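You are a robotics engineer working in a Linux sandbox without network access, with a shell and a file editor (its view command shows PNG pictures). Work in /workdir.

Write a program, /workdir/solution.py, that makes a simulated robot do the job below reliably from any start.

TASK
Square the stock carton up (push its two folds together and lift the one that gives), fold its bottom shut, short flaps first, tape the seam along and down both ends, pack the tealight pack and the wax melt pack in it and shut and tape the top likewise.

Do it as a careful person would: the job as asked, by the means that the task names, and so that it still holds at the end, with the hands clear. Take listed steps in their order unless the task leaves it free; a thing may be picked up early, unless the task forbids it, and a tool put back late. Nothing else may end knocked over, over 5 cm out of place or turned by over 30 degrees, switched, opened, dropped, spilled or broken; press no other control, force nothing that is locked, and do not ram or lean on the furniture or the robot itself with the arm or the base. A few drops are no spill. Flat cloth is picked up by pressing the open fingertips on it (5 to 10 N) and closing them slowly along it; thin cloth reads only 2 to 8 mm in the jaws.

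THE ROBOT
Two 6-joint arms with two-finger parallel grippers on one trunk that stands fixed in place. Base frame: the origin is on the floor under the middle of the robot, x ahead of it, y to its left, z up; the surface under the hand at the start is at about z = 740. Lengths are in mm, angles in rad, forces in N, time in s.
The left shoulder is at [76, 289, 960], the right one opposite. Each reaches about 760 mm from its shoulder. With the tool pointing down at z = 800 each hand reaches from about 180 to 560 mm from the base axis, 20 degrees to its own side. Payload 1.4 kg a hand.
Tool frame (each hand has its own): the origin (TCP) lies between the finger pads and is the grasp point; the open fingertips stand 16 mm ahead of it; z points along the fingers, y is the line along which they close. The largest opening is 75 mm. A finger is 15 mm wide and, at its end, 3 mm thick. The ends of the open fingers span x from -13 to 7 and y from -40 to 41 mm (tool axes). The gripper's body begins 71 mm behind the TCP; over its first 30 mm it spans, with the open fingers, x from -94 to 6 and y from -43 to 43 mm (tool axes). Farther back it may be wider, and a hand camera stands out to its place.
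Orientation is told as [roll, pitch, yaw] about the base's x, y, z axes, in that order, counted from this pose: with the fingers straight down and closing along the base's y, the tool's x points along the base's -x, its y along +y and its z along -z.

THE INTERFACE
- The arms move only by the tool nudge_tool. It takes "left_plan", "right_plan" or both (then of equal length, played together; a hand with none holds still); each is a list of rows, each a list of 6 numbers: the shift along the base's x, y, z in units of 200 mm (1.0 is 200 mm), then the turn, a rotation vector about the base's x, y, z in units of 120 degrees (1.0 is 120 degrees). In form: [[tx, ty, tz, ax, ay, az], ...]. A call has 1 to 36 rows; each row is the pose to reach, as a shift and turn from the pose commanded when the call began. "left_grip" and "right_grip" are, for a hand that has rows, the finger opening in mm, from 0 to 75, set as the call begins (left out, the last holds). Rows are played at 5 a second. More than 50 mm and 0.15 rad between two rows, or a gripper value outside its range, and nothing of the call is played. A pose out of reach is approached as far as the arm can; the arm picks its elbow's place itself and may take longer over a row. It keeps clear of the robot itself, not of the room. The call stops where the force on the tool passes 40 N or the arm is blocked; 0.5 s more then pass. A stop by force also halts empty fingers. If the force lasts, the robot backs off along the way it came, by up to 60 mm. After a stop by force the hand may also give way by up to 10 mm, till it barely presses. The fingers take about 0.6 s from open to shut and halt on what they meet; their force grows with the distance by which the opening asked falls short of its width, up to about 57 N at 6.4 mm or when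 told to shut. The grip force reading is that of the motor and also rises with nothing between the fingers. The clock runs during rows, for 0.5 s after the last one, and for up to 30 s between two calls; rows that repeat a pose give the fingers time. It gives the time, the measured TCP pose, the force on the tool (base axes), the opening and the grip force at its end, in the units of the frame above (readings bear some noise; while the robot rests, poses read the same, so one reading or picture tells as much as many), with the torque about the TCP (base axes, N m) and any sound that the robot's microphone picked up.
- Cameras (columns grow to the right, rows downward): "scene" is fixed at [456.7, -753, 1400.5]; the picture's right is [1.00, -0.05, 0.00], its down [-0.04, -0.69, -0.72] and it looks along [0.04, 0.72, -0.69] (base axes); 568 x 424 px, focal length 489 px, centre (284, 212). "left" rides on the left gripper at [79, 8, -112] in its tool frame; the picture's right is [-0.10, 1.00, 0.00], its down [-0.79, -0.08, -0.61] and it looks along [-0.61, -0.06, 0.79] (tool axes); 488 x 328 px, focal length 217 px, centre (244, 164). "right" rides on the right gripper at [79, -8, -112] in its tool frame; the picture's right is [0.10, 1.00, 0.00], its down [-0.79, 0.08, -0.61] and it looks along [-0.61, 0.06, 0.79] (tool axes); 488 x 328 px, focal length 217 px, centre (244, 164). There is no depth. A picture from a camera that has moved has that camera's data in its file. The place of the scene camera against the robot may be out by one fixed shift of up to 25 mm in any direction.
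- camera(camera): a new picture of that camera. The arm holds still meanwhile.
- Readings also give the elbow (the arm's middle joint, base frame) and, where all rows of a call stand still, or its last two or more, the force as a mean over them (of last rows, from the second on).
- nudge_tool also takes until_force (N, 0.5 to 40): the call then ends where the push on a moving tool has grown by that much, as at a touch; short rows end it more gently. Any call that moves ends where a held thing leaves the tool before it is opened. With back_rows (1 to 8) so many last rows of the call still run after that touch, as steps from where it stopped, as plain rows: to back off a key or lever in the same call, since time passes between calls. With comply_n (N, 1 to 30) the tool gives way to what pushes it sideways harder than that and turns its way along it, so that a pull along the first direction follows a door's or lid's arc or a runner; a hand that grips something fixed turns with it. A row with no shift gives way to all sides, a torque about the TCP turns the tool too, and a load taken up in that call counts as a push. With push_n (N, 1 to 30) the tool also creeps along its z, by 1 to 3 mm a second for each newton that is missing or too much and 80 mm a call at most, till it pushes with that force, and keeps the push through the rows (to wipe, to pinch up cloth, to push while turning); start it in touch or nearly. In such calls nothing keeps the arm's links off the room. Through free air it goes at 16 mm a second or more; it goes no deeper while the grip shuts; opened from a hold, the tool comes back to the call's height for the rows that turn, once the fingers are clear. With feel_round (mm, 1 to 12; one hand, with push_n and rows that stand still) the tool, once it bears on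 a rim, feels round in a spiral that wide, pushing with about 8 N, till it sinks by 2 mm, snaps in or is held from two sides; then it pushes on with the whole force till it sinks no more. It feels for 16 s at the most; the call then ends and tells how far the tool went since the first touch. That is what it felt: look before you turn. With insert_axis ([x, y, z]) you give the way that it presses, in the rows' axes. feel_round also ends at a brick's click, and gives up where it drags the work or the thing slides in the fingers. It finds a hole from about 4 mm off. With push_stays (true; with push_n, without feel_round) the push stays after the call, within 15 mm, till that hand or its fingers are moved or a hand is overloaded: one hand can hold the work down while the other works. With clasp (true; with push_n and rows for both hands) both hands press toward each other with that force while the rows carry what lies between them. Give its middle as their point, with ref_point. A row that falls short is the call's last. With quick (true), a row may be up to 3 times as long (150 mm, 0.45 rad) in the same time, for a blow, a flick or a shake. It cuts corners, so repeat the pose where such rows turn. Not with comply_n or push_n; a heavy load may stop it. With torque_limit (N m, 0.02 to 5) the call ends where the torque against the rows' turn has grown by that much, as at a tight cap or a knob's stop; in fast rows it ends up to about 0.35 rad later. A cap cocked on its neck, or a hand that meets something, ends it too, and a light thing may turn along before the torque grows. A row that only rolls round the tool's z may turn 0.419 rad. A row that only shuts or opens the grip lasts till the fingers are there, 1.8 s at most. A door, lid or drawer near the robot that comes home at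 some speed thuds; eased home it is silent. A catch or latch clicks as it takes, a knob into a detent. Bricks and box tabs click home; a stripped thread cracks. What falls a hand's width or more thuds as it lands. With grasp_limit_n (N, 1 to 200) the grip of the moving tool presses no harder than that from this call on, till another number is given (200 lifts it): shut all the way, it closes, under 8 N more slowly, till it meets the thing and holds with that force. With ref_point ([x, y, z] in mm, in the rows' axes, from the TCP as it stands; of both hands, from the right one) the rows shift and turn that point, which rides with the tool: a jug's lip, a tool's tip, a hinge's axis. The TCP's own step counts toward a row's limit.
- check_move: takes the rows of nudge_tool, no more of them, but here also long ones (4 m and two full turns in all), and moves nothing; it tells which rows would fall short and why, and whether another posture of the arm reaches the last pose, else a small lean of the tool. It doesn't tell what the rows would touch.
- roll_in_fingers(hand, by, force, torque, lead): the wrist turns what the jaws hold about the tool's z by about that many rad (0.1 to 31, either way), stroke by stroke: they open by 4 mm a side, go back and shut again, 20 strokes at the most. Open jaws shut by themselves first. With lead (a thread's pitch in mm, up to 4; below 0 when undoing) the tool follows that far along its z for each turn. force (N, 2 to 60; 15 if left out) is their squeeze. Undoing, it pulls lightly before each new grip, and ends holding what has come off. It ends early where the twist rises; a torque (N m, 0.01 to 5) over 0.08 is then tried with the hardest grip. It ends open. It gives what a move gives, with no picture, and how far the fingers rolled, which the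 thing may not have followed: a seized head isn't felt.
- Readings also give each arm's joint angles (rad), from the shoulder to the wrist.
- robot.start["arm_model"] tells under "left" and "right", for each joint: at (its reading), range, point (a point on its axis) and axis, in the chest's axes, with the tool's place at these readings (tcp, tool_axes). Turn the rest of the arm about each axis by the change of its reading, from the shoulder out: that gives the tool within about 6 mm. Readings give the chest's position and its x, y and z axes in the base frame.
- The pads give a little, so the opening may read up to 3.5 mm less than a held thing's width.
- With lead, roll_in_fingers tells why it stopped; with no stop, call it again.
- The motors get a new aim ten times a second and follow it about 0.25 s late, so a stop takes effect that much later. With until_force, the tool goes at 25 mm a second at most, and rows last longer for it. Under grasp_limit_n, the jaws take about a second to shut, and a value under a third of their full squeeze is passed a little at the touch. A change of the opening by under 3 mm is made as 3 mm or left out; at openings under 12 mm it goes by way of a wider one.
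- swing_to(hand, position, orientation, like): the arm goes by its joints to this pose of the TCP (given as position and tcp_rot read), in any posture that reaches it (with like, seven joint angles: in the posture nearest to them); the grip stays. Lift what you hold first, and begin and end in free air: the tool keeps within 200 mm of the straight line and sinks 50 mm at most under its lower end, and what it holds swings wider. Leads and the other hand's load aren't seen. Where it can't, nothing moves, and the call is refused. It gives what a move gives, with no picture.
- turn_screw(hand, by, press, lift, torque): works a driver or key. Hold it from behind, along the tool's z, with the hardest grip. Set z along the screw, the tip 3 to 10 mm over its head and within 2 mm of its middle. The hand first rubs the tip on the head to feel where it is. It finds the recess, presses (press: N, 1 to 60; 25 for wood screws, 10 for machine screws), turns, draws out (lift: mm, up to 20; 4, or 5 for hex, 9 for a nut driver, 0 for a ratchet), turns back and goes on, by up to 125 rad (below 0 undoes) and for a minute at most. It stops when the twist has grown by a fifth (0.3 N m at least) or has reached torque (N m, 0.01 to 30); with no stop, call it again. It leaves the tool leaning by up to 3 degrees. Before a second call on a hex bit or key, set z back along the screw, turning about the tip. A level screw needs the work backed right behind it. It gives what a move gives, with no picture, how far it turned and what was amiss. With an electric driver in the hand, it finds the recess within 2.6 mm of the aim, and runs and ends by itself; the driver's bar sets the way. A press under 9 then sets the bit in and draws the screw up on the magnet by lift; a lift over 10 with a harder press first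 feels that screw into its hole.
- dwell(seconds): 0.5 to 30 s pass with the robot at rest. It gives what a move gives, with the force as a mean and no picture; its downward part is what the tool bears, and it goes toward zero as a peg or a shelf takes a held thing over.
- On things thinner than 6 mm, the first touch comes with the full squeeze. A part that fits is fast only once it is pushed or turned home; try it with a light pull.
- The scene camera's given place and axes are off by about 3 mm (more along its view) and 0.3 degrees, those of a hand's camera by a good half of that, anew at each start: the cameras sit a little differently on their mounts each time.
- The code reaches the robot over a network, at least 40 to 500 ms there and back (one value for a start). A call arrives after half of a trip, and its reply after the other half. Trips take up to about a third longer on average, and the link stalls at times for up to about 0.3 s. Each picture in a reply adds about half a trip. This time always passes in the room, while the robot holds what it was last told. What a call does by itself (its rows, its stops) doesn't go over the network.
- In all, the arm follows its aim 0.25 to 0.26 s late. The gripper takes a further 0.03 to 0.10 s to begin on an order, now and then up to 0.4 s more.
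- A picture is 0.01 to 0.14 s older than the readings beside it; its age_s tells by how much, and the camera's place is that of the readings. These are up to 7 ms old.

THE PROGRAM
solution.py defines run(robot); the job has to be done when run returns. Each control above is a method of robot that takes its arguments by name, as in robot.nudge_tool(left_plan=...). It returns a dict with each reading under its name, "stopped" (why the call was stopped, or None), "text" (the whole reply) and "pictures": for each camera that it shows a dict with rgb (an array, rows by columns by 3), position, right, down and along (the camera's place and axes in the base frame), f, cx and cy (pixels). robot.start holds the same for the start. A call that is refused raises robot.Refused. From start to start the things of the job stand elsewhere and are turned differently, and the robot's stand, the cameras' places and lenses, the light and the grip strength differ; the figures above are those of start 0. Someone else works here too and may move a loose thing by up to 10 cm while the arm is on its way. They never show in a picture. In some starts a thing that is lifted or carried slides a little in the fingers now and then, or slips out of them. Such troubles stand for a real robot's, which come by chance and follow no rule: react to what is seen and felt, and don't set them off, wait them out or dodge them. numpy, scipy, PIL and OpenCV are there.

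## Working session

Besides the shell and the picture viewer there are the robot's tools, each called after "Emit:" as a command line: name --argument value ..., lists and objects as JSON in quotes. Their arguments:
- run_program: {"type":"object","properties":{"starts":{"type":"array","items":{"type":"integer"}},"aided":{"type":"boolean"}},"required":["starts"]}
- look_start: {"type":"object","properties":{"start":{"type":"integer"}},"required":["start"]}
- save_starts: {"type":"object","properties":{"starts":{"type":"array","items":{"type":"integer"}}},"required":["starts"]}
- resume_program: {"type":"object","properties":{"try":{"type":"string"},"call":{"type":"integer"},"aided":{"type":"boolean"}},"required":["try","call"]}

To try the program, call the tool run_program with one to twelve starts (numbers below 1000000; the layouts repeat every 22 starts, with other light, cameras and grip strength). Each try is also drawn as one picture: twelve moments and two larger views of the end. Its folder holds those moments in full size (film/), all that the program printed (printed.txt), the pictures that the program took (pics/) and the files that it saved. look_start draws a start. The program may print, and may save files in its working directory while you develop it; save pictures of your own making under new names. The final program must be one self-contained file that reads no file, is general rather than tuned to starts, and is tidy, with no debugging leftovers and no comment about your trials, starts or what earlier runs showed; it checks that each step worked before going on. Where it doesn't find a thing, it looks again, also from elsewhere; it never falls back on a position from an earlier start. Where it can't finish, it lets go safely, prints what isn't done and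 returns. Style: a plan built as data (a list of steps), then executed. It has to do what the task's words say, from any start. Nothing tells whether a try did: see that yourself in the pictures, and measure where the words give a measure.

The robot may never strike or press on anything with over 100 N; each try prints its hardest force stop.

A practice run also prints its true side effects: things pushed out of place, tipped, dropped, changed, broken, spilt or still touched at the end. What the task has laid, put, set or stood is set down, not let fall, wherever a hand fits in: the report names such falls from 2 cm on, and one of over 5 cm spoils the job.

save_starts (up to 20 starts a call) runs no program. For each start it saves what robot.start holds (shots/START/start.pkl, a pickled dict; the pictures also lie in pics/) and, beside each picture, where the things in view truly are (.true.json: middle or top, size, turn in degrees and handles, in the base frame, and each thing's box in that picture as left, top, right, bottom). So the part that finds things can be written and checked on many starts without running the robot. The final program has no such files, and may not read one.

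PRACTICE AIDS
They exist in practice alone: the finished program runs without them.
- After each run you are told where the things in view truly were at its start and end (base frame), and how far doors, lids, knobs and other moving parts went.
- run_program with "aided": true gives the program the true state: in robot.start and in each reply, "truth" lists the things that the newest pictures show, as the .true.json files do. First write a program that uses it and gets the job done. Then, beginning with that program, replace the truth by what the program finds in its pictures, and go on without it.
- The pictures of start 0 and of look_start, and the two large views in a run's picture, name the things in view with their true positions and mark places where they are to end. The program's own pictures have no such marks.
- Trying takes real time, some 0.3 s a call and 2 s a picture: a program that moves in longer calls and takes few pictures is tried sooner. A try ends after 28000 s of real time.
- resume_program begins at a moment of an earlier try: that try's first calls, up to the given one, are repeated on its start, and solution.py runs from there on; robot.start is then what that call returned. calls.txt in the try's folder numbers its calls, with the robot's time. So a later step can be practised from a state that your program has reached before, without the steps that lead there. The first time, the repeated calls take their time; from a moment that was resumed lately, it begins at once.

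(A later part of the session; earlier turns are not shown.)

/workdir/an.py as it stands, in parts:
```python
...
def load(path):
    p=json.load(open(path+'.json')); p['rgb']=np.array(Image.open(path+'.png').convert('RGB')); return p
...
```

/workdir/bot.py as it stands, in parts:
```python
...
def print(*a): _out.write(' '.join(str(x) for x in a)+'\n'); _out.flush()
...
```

```bash
cd /workdir; for f in gun.py tape.py clasp.py pack.py mk.sh last.sh cal.py src/y_truth.py /tmp/c1.py lib0.py; do echo "#### $f"; cat $f; done; ls runs | tail -5; ls runs/$(ls runs | tail -1)
```

```text
#### gun.py
def gun_frame(b):
    t=b.T['blue tape gun']; return V(*t['centre']),rot(Z,t['yaw'])
def gun_grip(G,rev,beta=0,at=V(-55,-17,-7)):
    c,R=G; x,y,z=R.T
    return c+R@at,tool(sind(beta)*x-cosd(beta)*z,x=rev*x)
def up(p,d): return p[0]+d*Z,p[1]
READY=(V(420,-500,769),rot(Z,50))
def gun_move(b,A,B,beta=20):
    a=gun_grip(A,-1,beta); c=gun_grip(B,-1,beta)
    b.go(right=b.arc('right',up(a,90)),grip={'right':60}); b.go(right=a,tag='at gun',step=20,hold=1)
    b.grip(right=0,tag='shut'); b.go(right=up(a,40),tag='lift',hold=2); 
    b.go(right=[up(c,40),c],tag='set',hold=1); b.grip(right=60); b.go(right=up(c,80))
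def hand_for(roller,t,lam,G):
    x=-cosd(lam)*Z-sind(lam)*t; y=-t*cosd(lam)+Z*sind(lam); R=np.column_stack([x,y,np.cross(x,y)])
    return gun_grip((roller-R@V(141.5,-50.5,0),R),1,*G)
def gun_loaded(b,roller,t,lam,G,F=V(0,0,0)):
    p,R=hand_for(roller,t,lam,G); W=3.9*Z; com=p+70*R[:,0]
    return loaded('right',(p,R),W+F,(np.cross(com-p,W)+np.cross(roller-p,F))/1000)
def roller_at(b,G):
    p,R=b.pose('right'); p0,R0=gun_grip((V(0,0,0),np.eye(3)),1,*G); Rg=R@R0.T
    return p+Rg@(V(141.5,-50.5,0)-p0),Rg
#### tape.py
class Roller:
    """steers the gun's roller along the carton"""
    def __init__(s,b,K,G): s.b,s.K,s.G=b,K,G; s.o=K[0]+55*Z; s.A=np.column_stack([K[1],K[2],Z]); s.off=V(0,0,0)
    def now(s):
        r,Rg=roller_at(s.b,s.G); x=Rg[:,0]; return s.A.T@(r-s.o),np.degrees(np.arctan2(-x@s.K[1],-x[2]))
    def go(s,*pts,free=(0,1,0),step=10):
        """pts: (along,z,lean,F along,F up)"""
        b=s.b; n=s.K[1]
        b.go(right=[gun_loaded(b,s.o+s.A@(V(a,0,z)+s.off),n,lam,s.G,s.A@V(Fa,0,Fz)) for a,z,lam,Fa,Fz in pts],step=step,astep=0.08)
        x,l=s.now(); a,z,lam=pts[-1][:3]; s.off+=0.8*np.clip(V(a,0,z)-x,-12,12)*free
        heard=' '.join(re.findall(r'heard: (.*)',b.last['text']))
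        print(f'  to {pts[-1]} at',I(x),'%.0f'%l,'off',I(s.off),'F',I(s.A.T@b.force('right')),heard)
        return x
#### clasp.py
def axes(yaw): n=rot(Z,yaw)@Y; return n,np.cross(n,Z)
def yaw_of(n): return np.degrees(np.arctan2(-n[0],n[1]))
def clasp_pose(h,m,yaw,F=0,gap=0,out=None,W=0,side=32):
    """m: point between the two tips"""
    n,f=axes(yaw)
    if out is None: out=22+(0.65 if h=='right' else -0.5)*yaw
    return loaded(h,at(m-SGN[h]*(115.5+gap)*n,leaning(h,n,side,out)@rz(np.radians(0.4*yaw*(h=='left')))),SGN[h]*F*n+W*Z)
def turn(b,K,goal,yaw):
    c,n,f=K; y0=yaw_of(n); g=V(*goal,c[2])
    def P(h,s,F=0,gap=0,dz=0): return clasp_pose(h,c+(g-c)*s+(10+dz)*Z,y0+(yaw-y0)*s,F,gap)
    b.go(**{h:b.arc(h,P(h,0,gap=50,dz=110)) for h in HANDS},grip={'left':0,'right':0})
    b.go(**{h:[P(h,0,gap=20),P(h,0,gap=5)] for h in HANDS},tag='near')
    b.go(**{h:P(h,0,9) for h in HANDS},tag='clasp',step=10)
    b.go(**{h:[P(h,s,9) for s in np.linspace(0.125,1.06,8)] for h in HANDS},tag='turn',step=12,astep=0.07,hold=1)
    b.go(**{h:[P(h,1),P(h,1,gap=20)] for h in HANDS},step=12,tag='let go')
    b.go(**{h:clasp_pose(h,g+100*Z-60*axes(yaw)[1],yaw,gap=50,out=35+(0.6 if h=='right' else -0.5)*yaw) for h in HANDS})
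def side_pose(K,along,z,F=0,side=55):
    c,n,f=K; d=-n*cosd(54)-f*sind(54); R=tool(d*sind(62)-Z*cosd(62),x=-Z)@rz(-1.48)
    return loaded('left',at(c+along*n+side*f+(55+z)*Z,R),-F*(Z+0.1*f))
def take_gun(b,G):
    a=gun_grip(READY,1,*G)
    b.go(right=b.arc('right',up(a,110)),grip={'right':60}); b.go(right=a,step=20,hold=1); b.settle('gun',right=a)
    b.grip(right=0,tag='shut'); b.go(right=up(a,90),tag='lift')
def tape(b,K,G):
    T=Roller(b,K,G); c,n,f=K; A=(1,1,1); S=(1,1,0); U=(0,1,1)
    def lam(al): return int(np.interp(al,[-100,100],[0,49]))
    b.go(right=b.arc('right',gun_loaded(b,c+55*Z-190*n+70*Z,n,-5,G),n=14))
    T.go((-95,45,-5,0,0),free=A,step=25); T.go((-95,25,-5,0,0),free=A); b.look('left','scene')
    x=T.go((-95,12,-5,0,-1.8),free=S); T.o=T.o+(x[2]-12)*Z; b.look('left')
    T.go((-95,25,-5,0,0),(-145,25,-5,0,0),(-145,-52,-8,0,0),free=A,step=20)
    x=T.go((-125.5,-52,-8,0,0),(-125.5,-52,-8,5.5,0),free=U); T.o=T.o+(x[0]+124)*n
    for z in (-30,-8): T.go((-125.5,z,-8,5.5,0),free=U)
    T.go((-125.5,-5,-8,1,0),(-123,8,-8,0.5,0),(-116,14,-5,0,0),(-108,13,-3,0,0),free=S)
    T.go((-106,12,0,0,-7),free=S)
    for al in (-80,-50,-15): T.go((al,12,lam(al),0,-7),free=S)
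    tape2(b,K,G,T)
def tape2(b,K,G,T):
    c,n,f=K; A=(1,1,1); S=(1,1,0); U=(0,1,1)
    def lam(al): return int(np.interp(al,[-100,100],[0,49]))
    def see(): print('     tip',I(T.A.T@(b.tip('left')-T.o)),'F',I(T.A.T@b.force('left')),'w',b.last['right_grip_width'],[t['centre'] for k,t in b.T.items() if 'gun' in k])
    see(); b.go(left=[press_pose(K,70,0,3),press_pose(K,75,30)],step=15); see()
    b.go(left=[side_pose(K,60,50,side=80),side_pose(K,25,25)],grip={'left':0},tag='aside'); see()
    b.go(left=side_pose(K,25,0,3),step=10,hold=1); see()
    b.go(left=side_pose(K,25,0,18),step=10,tag='side'); see()
    for al in (25,65,85,102): T.go((al,12,lam(al),0,-7),free=S); see()
    T.go((104,12,49,0,-1),(116,14,49,0,0),(126,8,49,0,0),(128,-4,49,0,0),free=U); see()
    T.go((125.5,-8,49,-5,0),free=U); see()
    for z in (-30,-52): T.go((125.5,z,49,-5,0),free=U); see()
    for l in (40,31,22): T.go((125.5,-52,l,-4,0),free=U)
    T.go((150,-52,22,0,0)); T.go((175,-20,22,0,0),(175,30,22,0,0)); box(b,['scene','left'])
def put_gun(b,G):
    a=gun_grip(READY,1,*G)
    b.go(right=b.arc('right',up(b.cmd['right'],50),gun_loaded(b,V(560,-230,1010),unit(V(-1,2,0)),-5,G),loaded('right',up(a,130),3.9*Z),n=8),tag='back')
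    b.go(right=[up(a,25),up(a,-2)],step=15,hold=1,tag='down'); b.grip(right=60); b.go(right=up(a,110))
def roll2(b,K,goal=(420,-100),final=515):
    c,n,f=K; y0=yaw_of(n); m0=c-58*f+10*Z; m1=V(goal[0]-58,goal[1],m0[2])
    def P(h,s,F=0,gap=0,dz=0): return clasp_pose(h,m0+(m1-m0)*s+dz*Z,y0*(1-s),F,gap)
    b.go(**{h:b.arc(h,clasp_pose(h,m0+100*Z-20*f,y0,gap=50,out=30+(0.5 if h=='right' else -0.5)*y0)) for h in HANDS},grip={'left':0,'right':0})
    b.go(**{h:[P(h,0,gap=20),P(h,0,gap=5)] for h in HANDS},tag='near')
    b.go(**{h:P(h,0,9) for h in HANDS},tag='clasp',step=10)
    b.go(**{h:[P(h,s,9) for s in np.linspace(0.125,1,8)] for h in HANDS},tag='turn',step=12,astep=0.07,hold=1); box(b,['scene'])
    def Q(h,th,F=9,gap=0,dx=0,dz=0):
        e=V(goal[0]+83.5-np.interp(th,[0,35],[0,40])+dx,goal[1],740+dz); m=e+rot(Y,th)@V(-141.5,0,141)
        return clasp_pose(h,m,0,F,gap,out=np.interp(th,[0,90],[25,35]),W=0.5)
    for A in ((10,20,30),(40,50,60),(70,80,90)):
        b.go(**{h:[Q(h,a) for a in A] for h in HANDS},step=12,hold=1,tag=str(A[-1])); box(b,['scene'])
    dx=final-(goal[0]+83.5-40+131)
    b.go(**{h:Q(h,90,dx=dx,dz=-2) for h in HANDS},step=12,hold=1,tag='pull'); box(b,['scene'])
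    b.go(**{h:[Q(h,90,0,0,dx),Q(h,90,0,25,dx),Q(h,90,0,50,dx-60,80)] for h in HANDS},step=15,tag='free')
#### pack.py
def pack_grip(c,ax,beta): return c,tool(-Z*cosd(beta)-ax*sind(beta),x=ax)
def pack_of(b,name):
    t=b.T[name]; c=V(*t['centre']); ax=rot(Z,t['yaw'])@X; r=unit((c-BASE['left'])*V(1,1,0))
    return c+4*Z,ax*np.sign(ax@rot(Z,0)@-r),t['size']
def pick_pack(b,name,beta):
    c,ax,size=pack_of(b,name); g=pack_grip(c,ax,beta)
    b.go(left=b.arc('left',pack_grip(V(360,260,965),-X,15),up(g,70)),grip={'left':75}); b.go(left=g,step=20,hold=1); b.settle('pack',left=g)
    b.grip(left=0,grasp_limit_n=12,hold=5,tag='shut'); b.go(left=up(g,40),tag='lift',hold=2)
    return c,size
def stage(b,name,beta,to):
    c,size=pick_pack(b,name,beta); g=pack_grip(V(*to,c[2]),-X,beta)
    b.go(left=[up(g,40),up(g,-1)],hold=1,tag='down'); b.grip(left=75); b.go(left=up(g,70))
def put_in(b,name,K,side,beta=-5):
    c,n,f=K; c0,size=pick_pack(b,name,beta); z=c0[2]+7
    def P(s,z,dn=3,db=0): return pack_grip(V(c[0],c[1],z)+s*f+dn*n,n,beta+db)
    b.go(left=b.arc('left',P(0,965,230,10),P(0,965,20,12)),tag='over'); b.look('left','scene')
    b.go(left=[P(0,900),P(0,z+50)],step=20,tag='in'); b.go(left=P(side,z+50),step=15,hold=1); b.go(left=P(side,z-2),step=12,hold=1,tag='down'); b.look('left')
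    b.grip(left=size[1]+10,tag='open'); b.go(left=[P(side,z+50),P(0,z+60),P(0,900),P(0,955,20,12)],step=20,tag='out'); b.look('left')
    print([(k,t['centre'],t['yaw'],t['tilt']) for k,t in b.T.items() if 'pack' in k])
def top_short(b,K):
    def P(h,a,F=0,gap=0,w=75,r=None,side=None):
        A=[20,45,70,90,120,160]
        return short_pose(h,K,a,side or np.interp(a,A,[35,28,22,20,18,10]),22,F,r or np.interp(a,A,[66,63,58,55,55,48]),gap,-w,-10)
    b.go(**{h:b.arc(h,P(h,-15,r=115,gap=25)) for h in HANDS},grip={'left':75,'right':75},tag='above')
    b.go(**{h:P(h,-15,gap=20) for h in HANDS},tag='beside')
    for A in ((-10,10,30,55),(70,85,100,115)):
        b.go(**{h:[P(h,a,np.interp(a,[-10,20],[1,5.5])) for a in A] for h in HANDS},step=12,tag='fold',hold=1); box(b,['scene'])
    b.go(**{h:P(h,135,5,w=55) for h in HANDS},grip={'left':55,'right':55},hold=2,step=8,tag='135'); box(b,['scene','left'])
    b.go(**{h:P(h,120) for h in HANDS},grip={'left':75,'right':75},step=10)
    b.go(**{h:[P(h,90),P(h,60,gap=15),P(h,0,r=100,gap=20)] for h in HANDS},tag='off'); box(b,['scene','left'])
#### mk.sh
#!/bin/bash
cat kin.py bot.py "$@" > solution.py
#### last.sh
#!/bin/bash
d=$(ls -d /workdir/runs/*_start${1:-*} | sort | tail -1); echo $d; sed 's/ n [0-9]* err [0-9.]*//' $d/out.txt
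#### cal.py
import pickle,glob,json,sys
exec(''.join(open('/workdir/src/'+f).read() for f in('a_geo.py','b_see.py','c_things.py')))
exec(open('/workdir/src/y_truth.py').read())
from PIL import Image
np.set_printoptions(precision=1,suppress=True,linewidth=200)
def pose_of(st,h): return vec(*st[h+'_position']),Rotation.from_euler('xyz',st[h+'_tcp_rot']).as_matrix()@DOWN
def draw(v,groups,err=None,col=(0,255,0),im=None):
    im=np.clip(v.rgb,0,255).astype(np.uint8).copy() if im is None else im
    for g in groups:
        cs,_=cv2.findContours(v.outline(g[-1],err),cv2.RETR_LIST,cv2.CHAIN_APPROX_NONE); cv2.drawContours(im,cs,-1,col,1)
    return im
def sheet(ims,out='/workdir/v/a.png',cols=3,s=1):
    h=max(i.shape[0] for i in ims);w=max(i.shape[1] for i in ims)
    W=np.zeros((h*((len(ims)+cols-1)//cols),w*cols,3),np.uint8)
    for j,i in enumerate(ims): W[(j//cols)*h:(j//cols)*h+i.shape[0],(j%cols)*w:(j%cols)*w+i.shape[1]]=i
    if s!=1: W=cv2.resize(W,None,fx=s,fy=s,interpolation=cv2.INTER_CUBIC if s>1 else cv2.INTER_AREA)
    Image.fromarray(W).save(out)
PAL=np.array([(0,0,0),(60,60,60),(230,230,230),(120,30,30),(170,130,80),(255,120,0),(255,255,0),(0,170,170),(0,0,255)],np.uint8)
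#### src/y_truth.py

def true_carton(things):
    T={t['name'].replace('stock carton ',''):t for t in things}
    al=[T[n]['now'] for n in('left wall','right wall') if n in T]+[180-T[n]['now'] for n in('back wall',) if n in T]
    a=al[0] if al else 88; up=[T.get(f'{k} top flap',{}).get('now') for k in('right','left','front','back')]; lo=[T.get(f'{k} bottom flap',{}).get('now') for k in('right','left','front','back')]
    parts=carton_parts(a-90,[x or 0 for x in up],[x or 0 for x in lo]); P=[];Q=[]
    for i,k in enumerate(('right','left','front','back')):
        for j,nm in enumerate(('stock carton' if k=='front' else k+' wall',k+' top flap',k+' bottom flap')):
            if nm in T: P.append(parts[3*i+j].mean(0));Q.append(T[nm]['centre'])
    if len(P)<3: return None
    P=np.array(P);Q=np.array(Q,float)
    if np.linalg.svd(P-P.mean(0))[1][1]<30: return None
    R=Rotation.align_vectors(Q-Q.mean(0),P-P.mean(0))[0].as_matrix(); c=Q.mean(0)-R@P.mean(0)
    return dict(c=c,R=R,a=a,up=up,lo=lo,parts=[p@R.T+c for p in parts],err=np.abs(P@R.T+c-Q).max(),yaw=wrap(heading(R[:,0])+90))
#### /tmp/c1.py
import sys; sys.path.insert(0,'/workdir')
from cal import *
import time
ims=[]
for run in ('004_start0','004_start10'):
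    L=pickle.load(open(f'/workdir/runs/{run}/log.pkl','rb'))
    things=[t for e in L for t in e['truth']]; C=true_carton(things); T={t['name']:t for t in things}
    allv=[View(e['cam'],e['pic'],pose_of(e['state'],e['cam']),e['state'][e['cam']+'_grip_width'],np.zeros(9)) for e in L if e['cam']!='scene']
    views=allv[::4]; t0=time.time()
    flat=Carton([0,0,0,FLAT,0,0,0,0],False,OPEN)
    x,q=locate(views,flat.model,[None,0,0,FLAT,0,0,0,0],vec(30,30,15,1,1,1,1,1),calibrate=True)
    print(x,q,'true',C['c'],C['yaw'],time.time()-t0,len(views))
    for v in allv: v.place(x[8:].reshape(2,9)[HANDS.index(v.hand)])
    c=Carton(x[:8],False,OPEN); print(c.centre,'slots',slot_darkness(views,c),slot_darkness(views,c.changed(yaw=c.yaw+180)),'edge',find_table_edge(views))
    for p in (Pack('tealight pack',YELLOW,(125,46,40)),Pack('wax melt pack',TEAL,(95,54,36))):
        t0=time.time(); print(p.find(views),p.centre,heading(p.axis),T[p.name]['centre'],T[p.name]['yaw'],time.time()-t0)
    g=T['blue tape gun']; print(locate(views,gun_model,[None]*3,vec(30,30,15),360,15),g['centre'],g['yaw'])
    p,R=gun_lying([*g['centre'][:2],g['yaw']])
    def gm(x):
        roll=np.vstack([vec(x[0],x[1],z)+x[2]*RING for z in x[3:5]]); h=block(vec((x[5]+x[6])/2,x[7],x[9]),(x[6]-x[5])/2*X,x[8]*Y,x[10]*Z)
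        return [((ORANGE,),GROUND,[roll@R.T+p]),((BLUE,),GROUND,[h@R.T+p])]
    print(fit(allv,gm,vec(37.5,8,54.5,-25,25,-152,-34,-17,9.5,0,15),np.ones(11)*5))
#### lib0.py
import numpy as np, time
from scipy.spatial.transform import Rotation as Rot
DOWN=np.diag([-1.,1.,-1.])
def rpy2R(r): return Rot.from_euler('xyz',r).as_matrix()@DOWN
def R2rpy(R): return Rot.from_matrix(R@DOWN.T).as_euler('xyz')
def rot(axis,deg):
    a=np.array({'x':[1,0,0],'y':[0,1,0],'z':[0,0,1]}[axis] if isinstance(axis,str) else axis,float)
    return Rot.from_rotvec(a/np.linalg.norm(a)*np.radians(deg)).as_matrix()
class Bot:
    def __init__(s,robot):
        s.r=robot; s.last=robot.start
        s.cmd={h:(np.array(s.last[h+'_position'],float),rpy2R(s.last[h+'_tcp_rot'])) for h in('left','right')}
    def pose(s,h): return np.array(s.last[h+'_position'],float),rpy2R(s.last[h+'_tcp_rot'])
    def go(s,step=30,astep=0.12,grip={},hold=0,kw={},**tg):
        n=1
        for h,(p,R) in tg.items():
            p0,R0=s.cmd[h]
            n=max(n,int(np.ceil(np.linalg.norm(np.array(p)-p0)/step)),int(np.ceil(Rot.from_matrix(R@R0.T).magnitude()/astep)))
        a=dict(kw)
        for h,(p,R) in tg.items():
            p0,R0=s.cmd[h]; d=np.array(p)-p0; w=Rot.from_matrix(R@R0.T).as_rotvec()
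            rows=[list(d*k/n/200)+list(w*k/n/np.radians(120)) for k in range(1,n+1)]
            a[h+'_plan']=rows+[rows[-1]]*hold
            if h in grip: a[h+'_grip']=grip[h]
            s.cmd[h]=(np.array(p,float),R)
        s.last=s.r.nudge_tool(**a)
        return s.last
046_start9
047_start9
048_start9
049_start9
050_start9
calls.txt
film
film.png
hist.pkl
log.pkl
out.txt
pics
printed.txt
solution.py
track.pkl
```

```bash
cd /workdir; cat kin.py; cat e1.py e2.py e3.py e4.py e5.py; cat runs/050_start9/out.txt | head -60; tail -20 runs/050_start9/solution.py
```

```text
import numpy as np
from scipy.spatial.transform import Rotation as Rot
DOWN=np.diag([-1.,1.,-1.])
X,Y,Z=np.eye(3)
def V(*a): return np.array(a,float)
def unit(v): v=np.asarray(v,float); return v/np.linalg.norm(v)
def rpy2R(r): return Rot.from_euler('xyz',r).as_matrix()@DOWN
def R2rpy(R): return Rot.from_matrix(R@DOWN.T).as_euler('xyz')
def rot(axis,deg): return Rot.from_rotvec(unit(axis)*np.radians(deg)).as_matrix()
def tool(z,x=None,y=None):
    z=unit(z)
    if x is not None:
        x=unit(x-z*(z@x)); y=np.cross(z,x)
    else:
        y=unit(y-z*(z@y)); x=np.cross(y,z)
    return np.column_stack([x,y,z])
BASE={'left':V(60,300,960),'right':V(60,-300,960)}
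SGN={'left':-1,'right':1}
LIM=np.array([[-2.583,3.019],[-1.536,2.059],[0.035,3.054],[-1.536,1.536],[0.035,3.107],[-2.059,2.059]])
L1,L2,OFF,L3,L4,CR=264.,252.2,0.2403,73.9,166.4,44.2
def rz(a): c,s=np.cos(a),np.sin(a); return np.array([[c,-s,0],[s,c,0],[0,0,1]])
def ry(a): c,s=np.cos(a),np.sin(a); return np.array([[c,0,s],[0,1,0],[-s,0,c]])
def rx(a): c,s=np.cos(a),np.sin(a); return np.array([[1,0,0],[0,c,-s],[0,s,c]])
def fk(h,q,full=False):
    g=SGN[h]
    A=rz(g*q[0]); S=BASE[h]+A@V(20,0,0)
    E=S+A@ry(q[1])@V(0,0,L1)
    P=E+A@ry(q[1]+q[2]-OFF)@V(0,0,L2)
    B=A@ry(q[1]+q[2]+q[3]); W=P+B@V(0,0,L3)
    C=B@rx(g*(q[4]-np.pi/2))
    R=C@rz(g*q[5])
    p=W+R@V(CR,0,L4)
    if full: return p,R,[BASE[h],S,E,P,W,W],[g*Z,A[:,1],A[:,1],A[:,1],g*B[:,0],g*C[:,2]]
    return p,R
def ik(h,p,R):
    g=SGN[h]; W=p-R@V(CR,0,L4)-BASE[h]
    a=np.arctan2(W[1],W[0]); Rl=rz(-a)@R; z=Rl[:,2]
    yaw=np.arcsin(np.clip(-z[1],-1,1)); pit=np.arctan2(z[0],z[2])
    if pit<-1: pit+=2*np.pi
    M=(ry(pit)@rx(yaw)).T@Rl; roll=np.arctan2(M[1,0],M[0,0])
    r=np.hypot(W[0],W[1])-20-L3*np.sin(pit); zz=W[2]-L3*np.cos(pit)
    d=np.hypot(r,zz); c=(d*d-L1*L1-L2*L2)/(2*L1*L2)
    e=np.arccos(np.clip(c,-1,1))
    q2=np.arctan2(r,zz)-np.arctan2(L2*np.sin(e),L1+L2*np.cos(e)); q4=e+OFF
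    q=V(g*a,q2,q4,pit-q2-q4,np.pi/2+g*yaw,g*roll)
    m=min((q-LIM[:,0]).min(),(LIM[:,1]-q).min(),(L1+L2-d)/100)
    return q,m
def q6(j): return np.delete(np.array(j,float),2)
KJ=V(80,80,80,10,10,10)
def jac(h,q):
    p,R,P,A=fk(h,q,True)
    return np.array([np.r_[np.cross(a,p-o)/1000,a] for o,a in zip(P,A)]).T
def loaded(h,pose,F,T=(0,0,0)):
    q,_=ik(h,*pose)
    return fk(h,q+jac(h,q).T@np.r_[F,T]/KJ)
def run(robot):
    b=Bot(robot); b.look('scene','left','right')
    T=b.T
    c=V(*T['back wall']['centre'])*0.6+V(*T['left wall']['centre'])*0.4
    rng=np.random.default_rng(1)
    park={'left':(V(300,420,1000),DOWN),'right':(V(300,-480,1000),DOWN)}
    b.go(**park)
    for h in HANDS:
        n=0; cur=b.cmd[h]
        while n<14:
            z=rot(Z,rng.uniform(-100,100))@rot(Y,-rng.uniform(0,65))@-Z
            R=rot(z,rng.uniform(-70,70))@tool(z,x=-X-0.3*Z)
            d=R@unit(V(-0.35,0,1))
            p=c-d*rng.uniform(260,380)-R@V(79,0,-112)+rng.normal(0,15,3)
            if p[2]<860 or p[0]<230: continue
            if min(ik(h,*between(cur,(p,R),t))[1] for t in np.linspace(0.1,1,10))<0.08: continue
            b.go(**{h:(p,R)},step=45,astep=0.14,hold=2,tag=h); cur=(p,R); n+=1
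            b.look(h)
            if n%4==0: b.look('scene')
        b.go(**{h:park[h]})
    b.save()
    R=DOWN
    b.go(left=(V(380,330,780),R),grip={'left':0},tag='above')
    b.shift('left',V(0,0,-60),step=5,until_force=4,tag='touch')
    for k in range(6): b.shift('left',V(0,0,-3),hold=2,tag='press')
    for k in range(8): b.shift('left',V(0,0,3),hold=2,tag='lift')
    b.shift('left',V(0,0,100),tag='up')
def run(robot):
    b=Bot(robot)
    o,u,v=drag(b,V(520,-120,740))
    square(b,o,u,v)
    c,R,a=box(b)
    if a<30: c=V(515,-50,824)
    pinch_roll(b,c,-R[:,0],131,V(450,-80,0)); box(b)
    b.save()
def run(robot):
    b=Bot(robot,'012_start9')
    G=(0,V(-55,-17,-2)); s=V(473,-320,740+10+12)
    def P(d,lam,F=0): return gun_loaded(b,s+V(*d),Y,lam,G,-F*Z)
    def see(tag):
        b.look('left',tag=tag); r,Rg=roller_at(b,G); print('   roller',I(r-s),'x',I(100*Rg[:,0]),[ (k,t['centre']) for k,t in b.T.items() if 'tape' in k or k=='stock carton'])
    L=(V(620,-200,800),tool(V(0.2,-1,-0.6),x=Z))
    L=(V(470,-90,830),tool(V(0.2,-1,-1),x=-X))
    b.go(left=b.arc('left',L),right=b.arc('right',P((0,0,80),10)),tag='over',hold=2)
    b.go(right=P((0,0,0),10,10),tag='press',hold=2)
    b.go(right=P((0,40,0),10,10),tag='40',hold=2,step=10); see('40')
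    b.go(right=P((0,40,20),10,0),tag='up',hold=2,step=10); see('up')
    b.go(right=[P((0,40,20),-25,0),P((0,40,0),-25,10)],tag='press',hold=2); see('press')
    b.go(right=P((0,80,0),-25,10),tag='80',hold=2,step=10); see('80')
    b.go(right=P((0,80,30),-25,0),tag='up',hold=2,step=10); see('up')
    b.look('scene')
    b.save()
def run(robot):
    b=Bot(robot,'049_start9')
    K=frame(*box(b)[:2])
    top_short(b,K); b.save()
    K=frame(*box(b)[:2]) if 'DRY' not in dir(robot) else K
    fold_long(b,K); box(b); b.save()
def run(robot):
    b=Bot(robot); rng=np.random.default_rng(1)
    for k in range(40):
        tg={}
        for h in HANDS:
            while 1:
                p=V(rng.uniform(380,600),-SGN[h]*rng.uniform(170,330),rng.uniform(880,1100))
                R=rot(Z,rng.uniform(-40,40))@rot(X,SGN[h]*rng.uniform(-10,50))@rot(Y,-rng.uniform(5,60))@DOWN
                if k%2: p=b.cmd[h][0]+rng.normal(size=3)*25; R=fromvec(rng.normal(size=3)*0.08)@b.cmd[h][1]
                if ik(h,p,R)[1]>0.15 and abs(p[1])>150 and p[2]>860 and p[0]>370: break
            tg[h]=b.arc(h,(p,R),n=3)
        b.go(**tg,step=45 if k%4<2 else 12,astep=0.14)
    b.save()
resume 397.1 397.4
  box (355,27,793) u (26,-97,0) v (0,0,100) a 87.8 n 12 err 1.6 bb=90 fb=90 lb=90 lt=22 rb=90 rt=-10
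[above] t=403.3 | L (357,399,973) e(70,177,38) F(4,3,2) w75 | R (391,-175,935) e(-3,2,0) F(6,-0,1) w75
[beside] t=404.3 | L (361,384,930) e(70,179,42) F(-0,2,3) w75 | R (386,-158,892) e(-3,2,3) F(0,-2,2) w75
[fold] t=407.6 | L (379,296,915) e(72,177,46) F(2,3,2) w75 | R (348,-72,865) e(-4,2,0) F(-2,-2,1) w75
  box (335,87,793) u (17,-99,0) v (-0,0,100) a 87.8 n 12 err 1.6 bb=90 fb=90 lb=90 lt=22 rb=90 rt=-8
[fold] t=410.1 | L (360,320,843) e(69,177,40) F(-2,-1,2) w75 | R (349,-93,806) e(-6,2,2) F(0,-0,2) w75
  box (335,87,793) u (16,-99,0) v (-0,0,100) a 87.8 n 12 err 1.4 bb=90 fb=90 lb=90 lt=22 rb=90 rt=-8
[135] t=411.7 | L (360,324,837) e(69,177,41) F(1,2,1) w57 | R (351,-100,797) e(-8,-1,-1) F(-3,-2,1) w55
  box (335,87,793) u (16,-99,0) v (-0,0,100) a 87.8 n 12 err 1.4 bb=90 fb=90 lb=90 lt=22 rb=90 rt=-8
[off] t=415.4 | L (360,366,969) e(64,176,38) F(-2,-4,-3) w75 | R (383,-143,931) e(-2,1,0) F(-2,1,-2) w75
  box (332,91,793) u (15,-99,0) v (-0,0,100) a 87.8 n 12 err 1.7 bb=90 fb=90 lb=90 lt=22 rb=90 rt=-8
  box (332,91,793) u (15,-99,0) v (-0,0,100) a 87.8 n 12 err 1.7 bb=90 fb=90 lb=90 lt=22 rb=90 rt=-8
[above] t=419.2 | L (293,247,1006) e(72,178,44) F(1,2,0) w33 | R (431,83,965) e(-1,2,3) F(-7,-7,-2) w0
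[beside] t=420.3 | L (290,246,960) e(70,178,39) F(2,2,3) w18 | R (433,84,925) e(-1,3,4) F(-8,-5,0) w0
[long] t=423.5 | L (365,267,932) e(70,172,42) F(-2,-1,-1) w0 | R (336,60,880) e(5,5,8) F(5,3,1) w0
  box (271,90,789) u (0,-100,-0) v (-33,-0,94) a 87.8 n 8 err 1.0 lb=90 lt=22 rt=-8
[long] t=426.5 | L (329,292,853) e(71,178,42) F(1,-1,2) w0 | R (339,45,819) e(2,9,10) F(2,2,3) w0
  box (251,90,789) u (-0,-100,-0) v (-11,-0,99) a 87.8 n 8 err 1.5 lb=90 lt=22 rt=-15
[up] t=428.2 | L (339,252,973) e(72,177,42) F(0,-0,-3) w0 | R (384,77,936) e(-5,3,3) F(-2,-0,-2) w0
  box (251,90,788) u (0,-100,-0) v (-12,-0,99) a 87.8 n 8 err 1.7 lb=90 lt=22 rt=-12
  box (251,90,788) u (0,-100,-0) v (-12,-0,99) a 87.8 n 8 err 1.7 lb=90 lt=22 rt=-12
    b.go(left=[P(0,900),P(0,z+50)],step=20,tag='in'); b.go(left=P(side,z+50),step=15,hold=1); b.go(left=P(side,z-2),step=12,hold=1,tag='down'); b.look('left')
    b.grip(left=size[1]+10,tag='open'); b.go(left=[P(side,z+50),P(0,z+60),P(0,900),P(0,955,20,12)],step=20,tag='out'); b.look('left')
    print([(k,t['centre'],t['yaw'],t['tilt']) for k,t in b.T.items() if 'pack' in k])
def top_short(b,K):
    def P(h,a,F=0,gap=0,w=75,r=None,side=None):
        A=[20,45,70,90,120,160]
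        return short_pose(h,K,a,side or np.interp(a,A,[35,28,22,20,18,10]),22,F,r or np.interp(a,A,[66,63,58,55,55,48]),gap,-w,-10)
    b.go(**{h:b.arc(h,P(h,-15,r=115,gap=25)) for h in HANDS},grip={'left':75,'right':75},tag='above')
    b.go(**{h:P(h,-15,gap=20) for h in HANDS},tag='beside')
    for A in ((-10,10,30,55),(70,85,100,115)):
        b.go(**{h:[P(h,a,np.interp(a,[-10,20],[1,5.5])) for a in A] for h in HANDS},step=12,tag='fold',hold=1); box(b,['scene'])
    b.go(**{h:P(h,135,5,w=55) for h in HANDS},grip={'left':55,'right':55},hold=2,step=8,tag='135'); box(b,['scene','left'])
    b.go(**{h:P(h,120) for h in HANDS},grip={'left':75,'right':75},step=10)
    b.go(**{h:[P(h,90),P(h,60,gap=15),P(h,0,r=100,gap=20)] for h in HANDS},tag='off'); box(b,['scene','left'])
def run(robot):
    b=Bot(robot,'049_start9')
    K=frame(*box(b)[:2])
    top_short(b,K); b.save()
    K=frame(*box(b)[:2]) if 'DRY' not in dir(robot) else K
    fold_long(b,K); box(b); b.save()
```

```bash
cd /workdir; python3 - <<'E'
import pickle
s=pickle.load(open('shots/0/start.pkl','rb'))
print([k for k in s]); print(s['text'][:1500])
import json,glob
for f in glob.glob('shots/0/pics/*scene*.true.json'):
    d=json.load(open(f)); 
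    for t in (d if isinstance(d,list) else d.get('things',d)): print(t)
E
ls shots; cat tab.py; python3 tab.py | head -40
```

```text
['stopped', 'text', 'time_s', 'left_position', 'left_tcp_rot', 'left_force', 'left_torque', 'left_grip_width', 'left_grip_force', 'left_joint angles', 'left_elbow', 'right_position', 'right_tcp_rot', 'right_force', 'right_torque', 'right_grip_width', 'right_grip_force', 'right_joint angles', 'right_elbow', 'chest position', 'chest axes', 'pictures', 'arm_model']
time_s: 0.0
left_position: [320.5, 88.8, 955.5]
left_tcp_rot: [-0.009, 0.0, -0.003]
left_force: [-0.4, 0.5, -0.4]
left_torque: [0.0, 0.02, -0.01]
left_grip_width: 75.0
left_grip_force: 0.0
left_joint angles: [0.602, 0.379, 0.0, 1.471, 1.288, 1.564, 0.6]
left_elbow: [157.0, 232.9, 1205.0]
right_position: [350.7, -179.1, 954.6]
right_tcp_rot: [0.009, 0.0, 0.0]
right_force: [-0.3, -0.7, -0.7]
right_torque: [-0.01, 0.0, -0.02]
right_grip_width: 75.0
right_grip_force: 0.1
right_joint angles: [0.342, 0.323, 0.0, 1.55, 1.267, 1.562, 0.342]
right_elbow: [158.0, -264.9, 1210.0]
chest position: [0.0, -0.2, 959.9]
chest axes: [[1.0, 0.0, 0.0], [0.0, 1.0, 0.0], [0.0, 0.0, 1.0]]
{'name': 'tealight pack', 'centre': [432.0, 136.0, 760.0], 'size': [125.0, 46.0, 40.0], 'yaw': -108.0, 'tilt': 0, 'foot_top_z': [740.0, 780.0], 'box': [228, 117, 265, 166]}
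{'name': 'stock carton inside', 'top': [443.0, -152.0, 823.0], 'size': [208.0, 148.0], 'yaw': -82.0}
{'name': 'wax melt pack', 'centre': [639.0, 92.0, 758.0], 'size': [95.0, 54.0, 36.0], 'yaw': 118.0, 'tilt': 0, 'foot_top_z': [740.0, 776.0], 'box': [320, 130, 368, 173]}
{'name': 'stock carton left bottom flap', 'centre': [396.0, -128.0, 748.0], 'handles': [[368.0, -158.0, 749.0]], 'moves': 'turns', 'axis': [0.15, -0.99, 0.03], 'pivot': [436.0, -123.0, 748.0], 'now': 0.0, 'shut_open': [90.0, 0.0], 'box': [201, 202, 256, 268]}
{'name': 'stock carton front bottom flap', 'centre': [396.0, -159.0, 742.0], 'handles': [[359.0, -128.0, 742.0]], 'moves': 'turns', 'axis': [-0.15, 0.99, 0.0], 'pivot': [437.0, -153.0, 742.0], 'now': 0.0, 'shut_open': [90.0, 0.0], 'box': [199, 209, 253, 269]}
{'name': 'stock carton left wall', 'centre': [482.0, -116.0, 748.0], 'moves': 'turns', 'axis': [-0.99, -0.15, 0.0], 'pivot': [494.0, -195.0, 749.0], 'now': 2.0, 'shut_open': [90.0, 0.0], 'box': [242, 194, 310, 260]}
{'name': 'stock carton back bottom flap', 'centre': [420.0, -317.0, 751.0], 'handles': [[393.0, -357.0, 751.0]], 'moves': 'turns', 'axis': [0.15, -0.99, 0.0], 'pivot': [460.0, -311.0, 751.0], 'now': 0.0, 'shut_open': [90.0, 0.0], 'box': [206, 262, 278, 390]}
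{'name': 'stock carton right bottom flap', 'centre': [428.0, -346.0, 745.0], 'handles': [[392.0, -326.0, 744.0]], 'moves': 'turns', 'axis': [-0.15, 0.99, -0.03], 'pivot': [468.0, -340.0, 745.0], 'now': -0.0, 'shut_open': [90.0, 0.0], 'box': [223, 380, 277, 391]}
{'name': 'stock carton back wall', 'centre': [510.0, -304.0, 751.0], 'moves': 'turns', 'axis': [-0.99, -0.15, 0.0], 'pivot': [526.0, -413.0, 749.0], 'now': 178.0, 'shut_open': [90.0, 0.0], 'box': [253, 252, 350, 382]}
{'name': 'stock carton left top flap', 'centre': [569.0, -103.0, 748.0], 'handles': [[601.0, -98.0, 748.0]], 'moves': 'turns', 'axis': [-0.15, 0.99, -0.03], 'pivot': [529.0, -109.0, 748.0], 'now': 0.0, 'shut_open': [90.0, 0.0], 'box': [290, 190, 354, 252]}
{'name': 'stock carton front top flap', 'centre': [577.0, -132.0, 742.0], 'handles': [[609.0, -128.0, 742.0]], 'moves': 'turns', 'axis': [0.15, -0.99, 0.0], 'pivot': [537.0, -138.0, 742.0], 'now': 0.0, 'shut_open': [90.0, 0.0], 'box': [312, 191, 355, 253]}
{'name': 'stock carton back top flap', 'centre': [600.0, -290.0, 751.0], 'handles': [[632.0, -286.0, 751.0]], 'moves': 'turns', 'axis': [-0.15, 0.99, 0.0], 'pivot': [560.0, -296.0, 751.0], 'now': 0.0, 'shut_open': [90.0, 0.0], 'box': [312, 247, 402, 366]}
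{'name': 'stock carton right top flap', 'centre': [601.0, -321.0, 745.0], 'handles': [[633.0, -316.0, 745.0]], 'moves': 'turns', 'axis': [0.15, -0.99, 0.03], 'pivot': [561.0, -327.0, 745.0], 'now': -0.0, 'shut_open': [90.0, 0.0], 'box': [350, 357, 399, 367]}
{'name': 'blue tape gun', 'centre': [502.0, -491.0, 769.0], 'size': [307.0, 125.0, 58.0], 'yaw': 10.0, 'tilt': 0, 'foot_top_z': [740.0, 798.0], 'handles': [[413.0, -524.0, 769.0]], 'box': [269, 364, 433, 424]}
0
1
10
11
12
13
14
15
16
17
18
19
2
20
21
3
4
5
6
7
8
9
import json,pickle,numpy as np
for i in range(22):
    T={}
    for c in ('scene','left','right'):
        for t in json.load(open(f'shots/{i}/pics/000_{c}.true.json'))['things']: T[t['name']]=t
    s=pickle.load(open(f'shots/{i}/start.pkl','rb'))
    print(i,'L',s['left_position'],s['left_tcp_rot'],'R',s['right_position'],'chest',s['chest position'],'cam',s['pictures']['scene']['position'],s['pictures']['scene']['f'],s['pictures']['left']['f'])
    for n in T:
        t=T[n]
        if 'flap' in n or 'wall' in n: continue
        print('   ',n,t.get('centre',t.get('top')),t['size'],t['yaw'],t.get('foot_top_z'),t.get('handles',''))
0 L [320.5, 88.8, 955.5] [-0.009, 0.0, -0.003] R [350.7, -179.1, 954.6] chest [0.0, -0.2, 959.9] cam [ 456.7 -753.  1400.5] 489.4 216.6
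    tealight pack [432.0, 136.0, 760.0] [125.0, 46.0, 40.0] -108.0 [740.0, 780.0] 
    stock carton inside [443.0, -152.0, 823.0] [208.0, 148.0] -82.0 None 
    wax melt pack [639.0, 92.0, 758.0] [95.0, 54.0, 36.0] 118.0 [740.0, 776.0] 
    blue tape gun [502.0, -491.0, 769.0] [307.0, 125.0, 58.0] 10.0 [740.0, 798.0] [[413.0, -524.0, 769.0]]
1 L [300.1, 402.7, 978.5] [0.01, 0.004, 0.003] R [210.8, -509.4, 1024.9] chest [0.1, -0.2, 960.0] cam [ 217.8 -557.8 1709.9] 531.5 216.6
    stock carton [461.0, -206.0, 742.0] [220.0, 101.0, 4.0] -82.0 [740.0, 743.0] 
    tealight pack [445.0, 49.0, 760.0] [125.0, 46.0, 40.0] 107.0 [740.0, 780.0] 
    stock carton inside [417.0, -212.0, 823.0] [208.0, 148.0] -82.0 None 
    wax melt pack [568.0, 13.0, 758.0] [95.0, 54.0, 36.0] 178.0 [740.0, 776.0] 
    blue tape gun [502.0, -591.0, 769.0] [307.0, 125.0, 58.0] 10.0 [740.0, 798.0] [[413.0, -624.0, 769.0]]
2 L [280.5, 439.6, 1011.6] [0.014, -0.002, 0.003] R [355.2, -229.2, 953.5] chest [-0.1, 0.1, 960.0] cam [ 295.7 -977.1 1696.8] 582.5 216.6
    stock carton [495.0, -125.0, 742.0] [220.0, 101.0, 4.0] -59.0 [740.0, 743.0] 
    tealight pack [393.0, 104.0, 760.0] [125.0, 46.0, 40.0] -40.0 [740.0, 780.0] 
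    stock carton inside [457.0, -148.0, 823.0] [208.0, 148.0] -59.0 None 
    wax melt pack [697.0, 109.0, 758.0] [95.0, 54.0, 36.0] -178.0 [740.0, 776.0] 
    blue tape gun [502.0, -541.0, 769.0] [307.0, 125.0, 58.0] 10.0 [740.0, 798.0] [[413.0, -574.0, 769.0]]
3 L [303.1, 552.5, 955.1] [0.014, -0.002, 0.002] R [314.2, -107.9, 954.3] chest [-0.0, -0.0, 960.0] cam [  33.2  530.6 1710.4] 419.0 216.6
    stock carton [406.0, -32.0, 742.0] [220.0, 101.0, 4.0] -77.0 [740.0, 743.0] 
    tealight pack [532.0, 343.0, 760.0] [125.0, 46.0, 40.0] 118.0 [740.0, 780.0] 
    stock carton inside [362.0, -42.0, 823.0] [208.0, 148.0] -77.0 None 
    wax melt pack [650.0, 89.0, 758.0] [95.0, 54.0, 36.0] -68.0 [740.0, 776.0] 
    blue tape gun [502.0, -441.0, 769.0] [307.0, 125.0, 58.0] 10.0 [740.0, 798.0] [[413.0, -474.0, 769.0]]
4 L [273.6, 448.6, 1013.9] [0.011, -0.002, 0.007] R [251.0, -473.9, 1020.2] chest [-0.2, 0.1, 960.1] cam [ 300.9 -628.3 1645.5] 482.2 216.6
    stock carton [501.0, -134.0, 742.0] [220.0, 101.0, 4.0] -87.0 [740.0, 743.0] 
    tealight pack [589.0, 176.0, 760.0] [125.0, 46.0, 40.0] -163.0 [740.0, 780.0] 
    stock carton inside [457.0, -137.0, 823.0] [208.0, 148.0] -87.0 None 
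    wax melt pack [741.0, 151.0, 758.0] [95.0, 54.0, 36.0] 85.0 [740.0, 776.0] 
5 L [317.5, 108.4, 953.9] [0.003, -0.007, 0.0] R [356.6, -170.6, 954.2] chest [0.1, -0.0, 959.9] cam [ 371.9 -637.8 1583.8] 407.7 216.6
    tealight pack [493.0, 261.0, 760.0] [125.0, 46.0, 40.0] 87.0 [740.0, 780.0] 
    stock carton inside [481.0, -156.0, 823.0] [208.0, 148.0] -87.0 None 
    wax melt pack [638.0, 84.0, 758.0] [95.0, 54.0, 36.0] -38.0 [740.0, 776.0] 
6 L [286.3, 427.9, 978.9] [0.014, 0.002, 0.003] R [234.6, -492.9, 982.6] chest [0.0, -0.0, 959.9] cam [-540.3  914.4 1923. ] 582.5 216.6
    stock carton [516.0, -173.0, 742.0] [220.0, 101.0, 4.0] -99.0 [740.0, 743.0] 
    tealight pack [497.0, 168.0, 760.0] [125.0, 46.0, 40.0] -83.0 [740.0, 780.0] 
    stock carton inside [472.0, -166.0, 823.0] [208.0, 148.0] -99.0 None 
    wax melt pack [463.0, 28.0, 758.0] [95.0, 54.0, 36.0] -127.0 [740.0, 776.0] 
    blue tape gun [552.0, -591.0, 769.0] [307.0, 125.0, 58.0] 10.0 [740.0, 798.0] [[463.0, -624.0, 769.0]]
7 L [274.0, 451.2, 953.0] [0.014, 0.002, 0.007] R [310.7, -538.8, 955.5] chest [-0.0, 0.1, 960.0] cam [ 158.6  630.1 1535.9] 582.5 216.6
    stock carton [520.0, -113.0, 742.0] [220.0, 101.0, 4.0] -101.0 [740.0, 743.0] Exception ignored on flushing sys.stdout:
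BrokenPipeError: [Errno 32] Broken pipe
```

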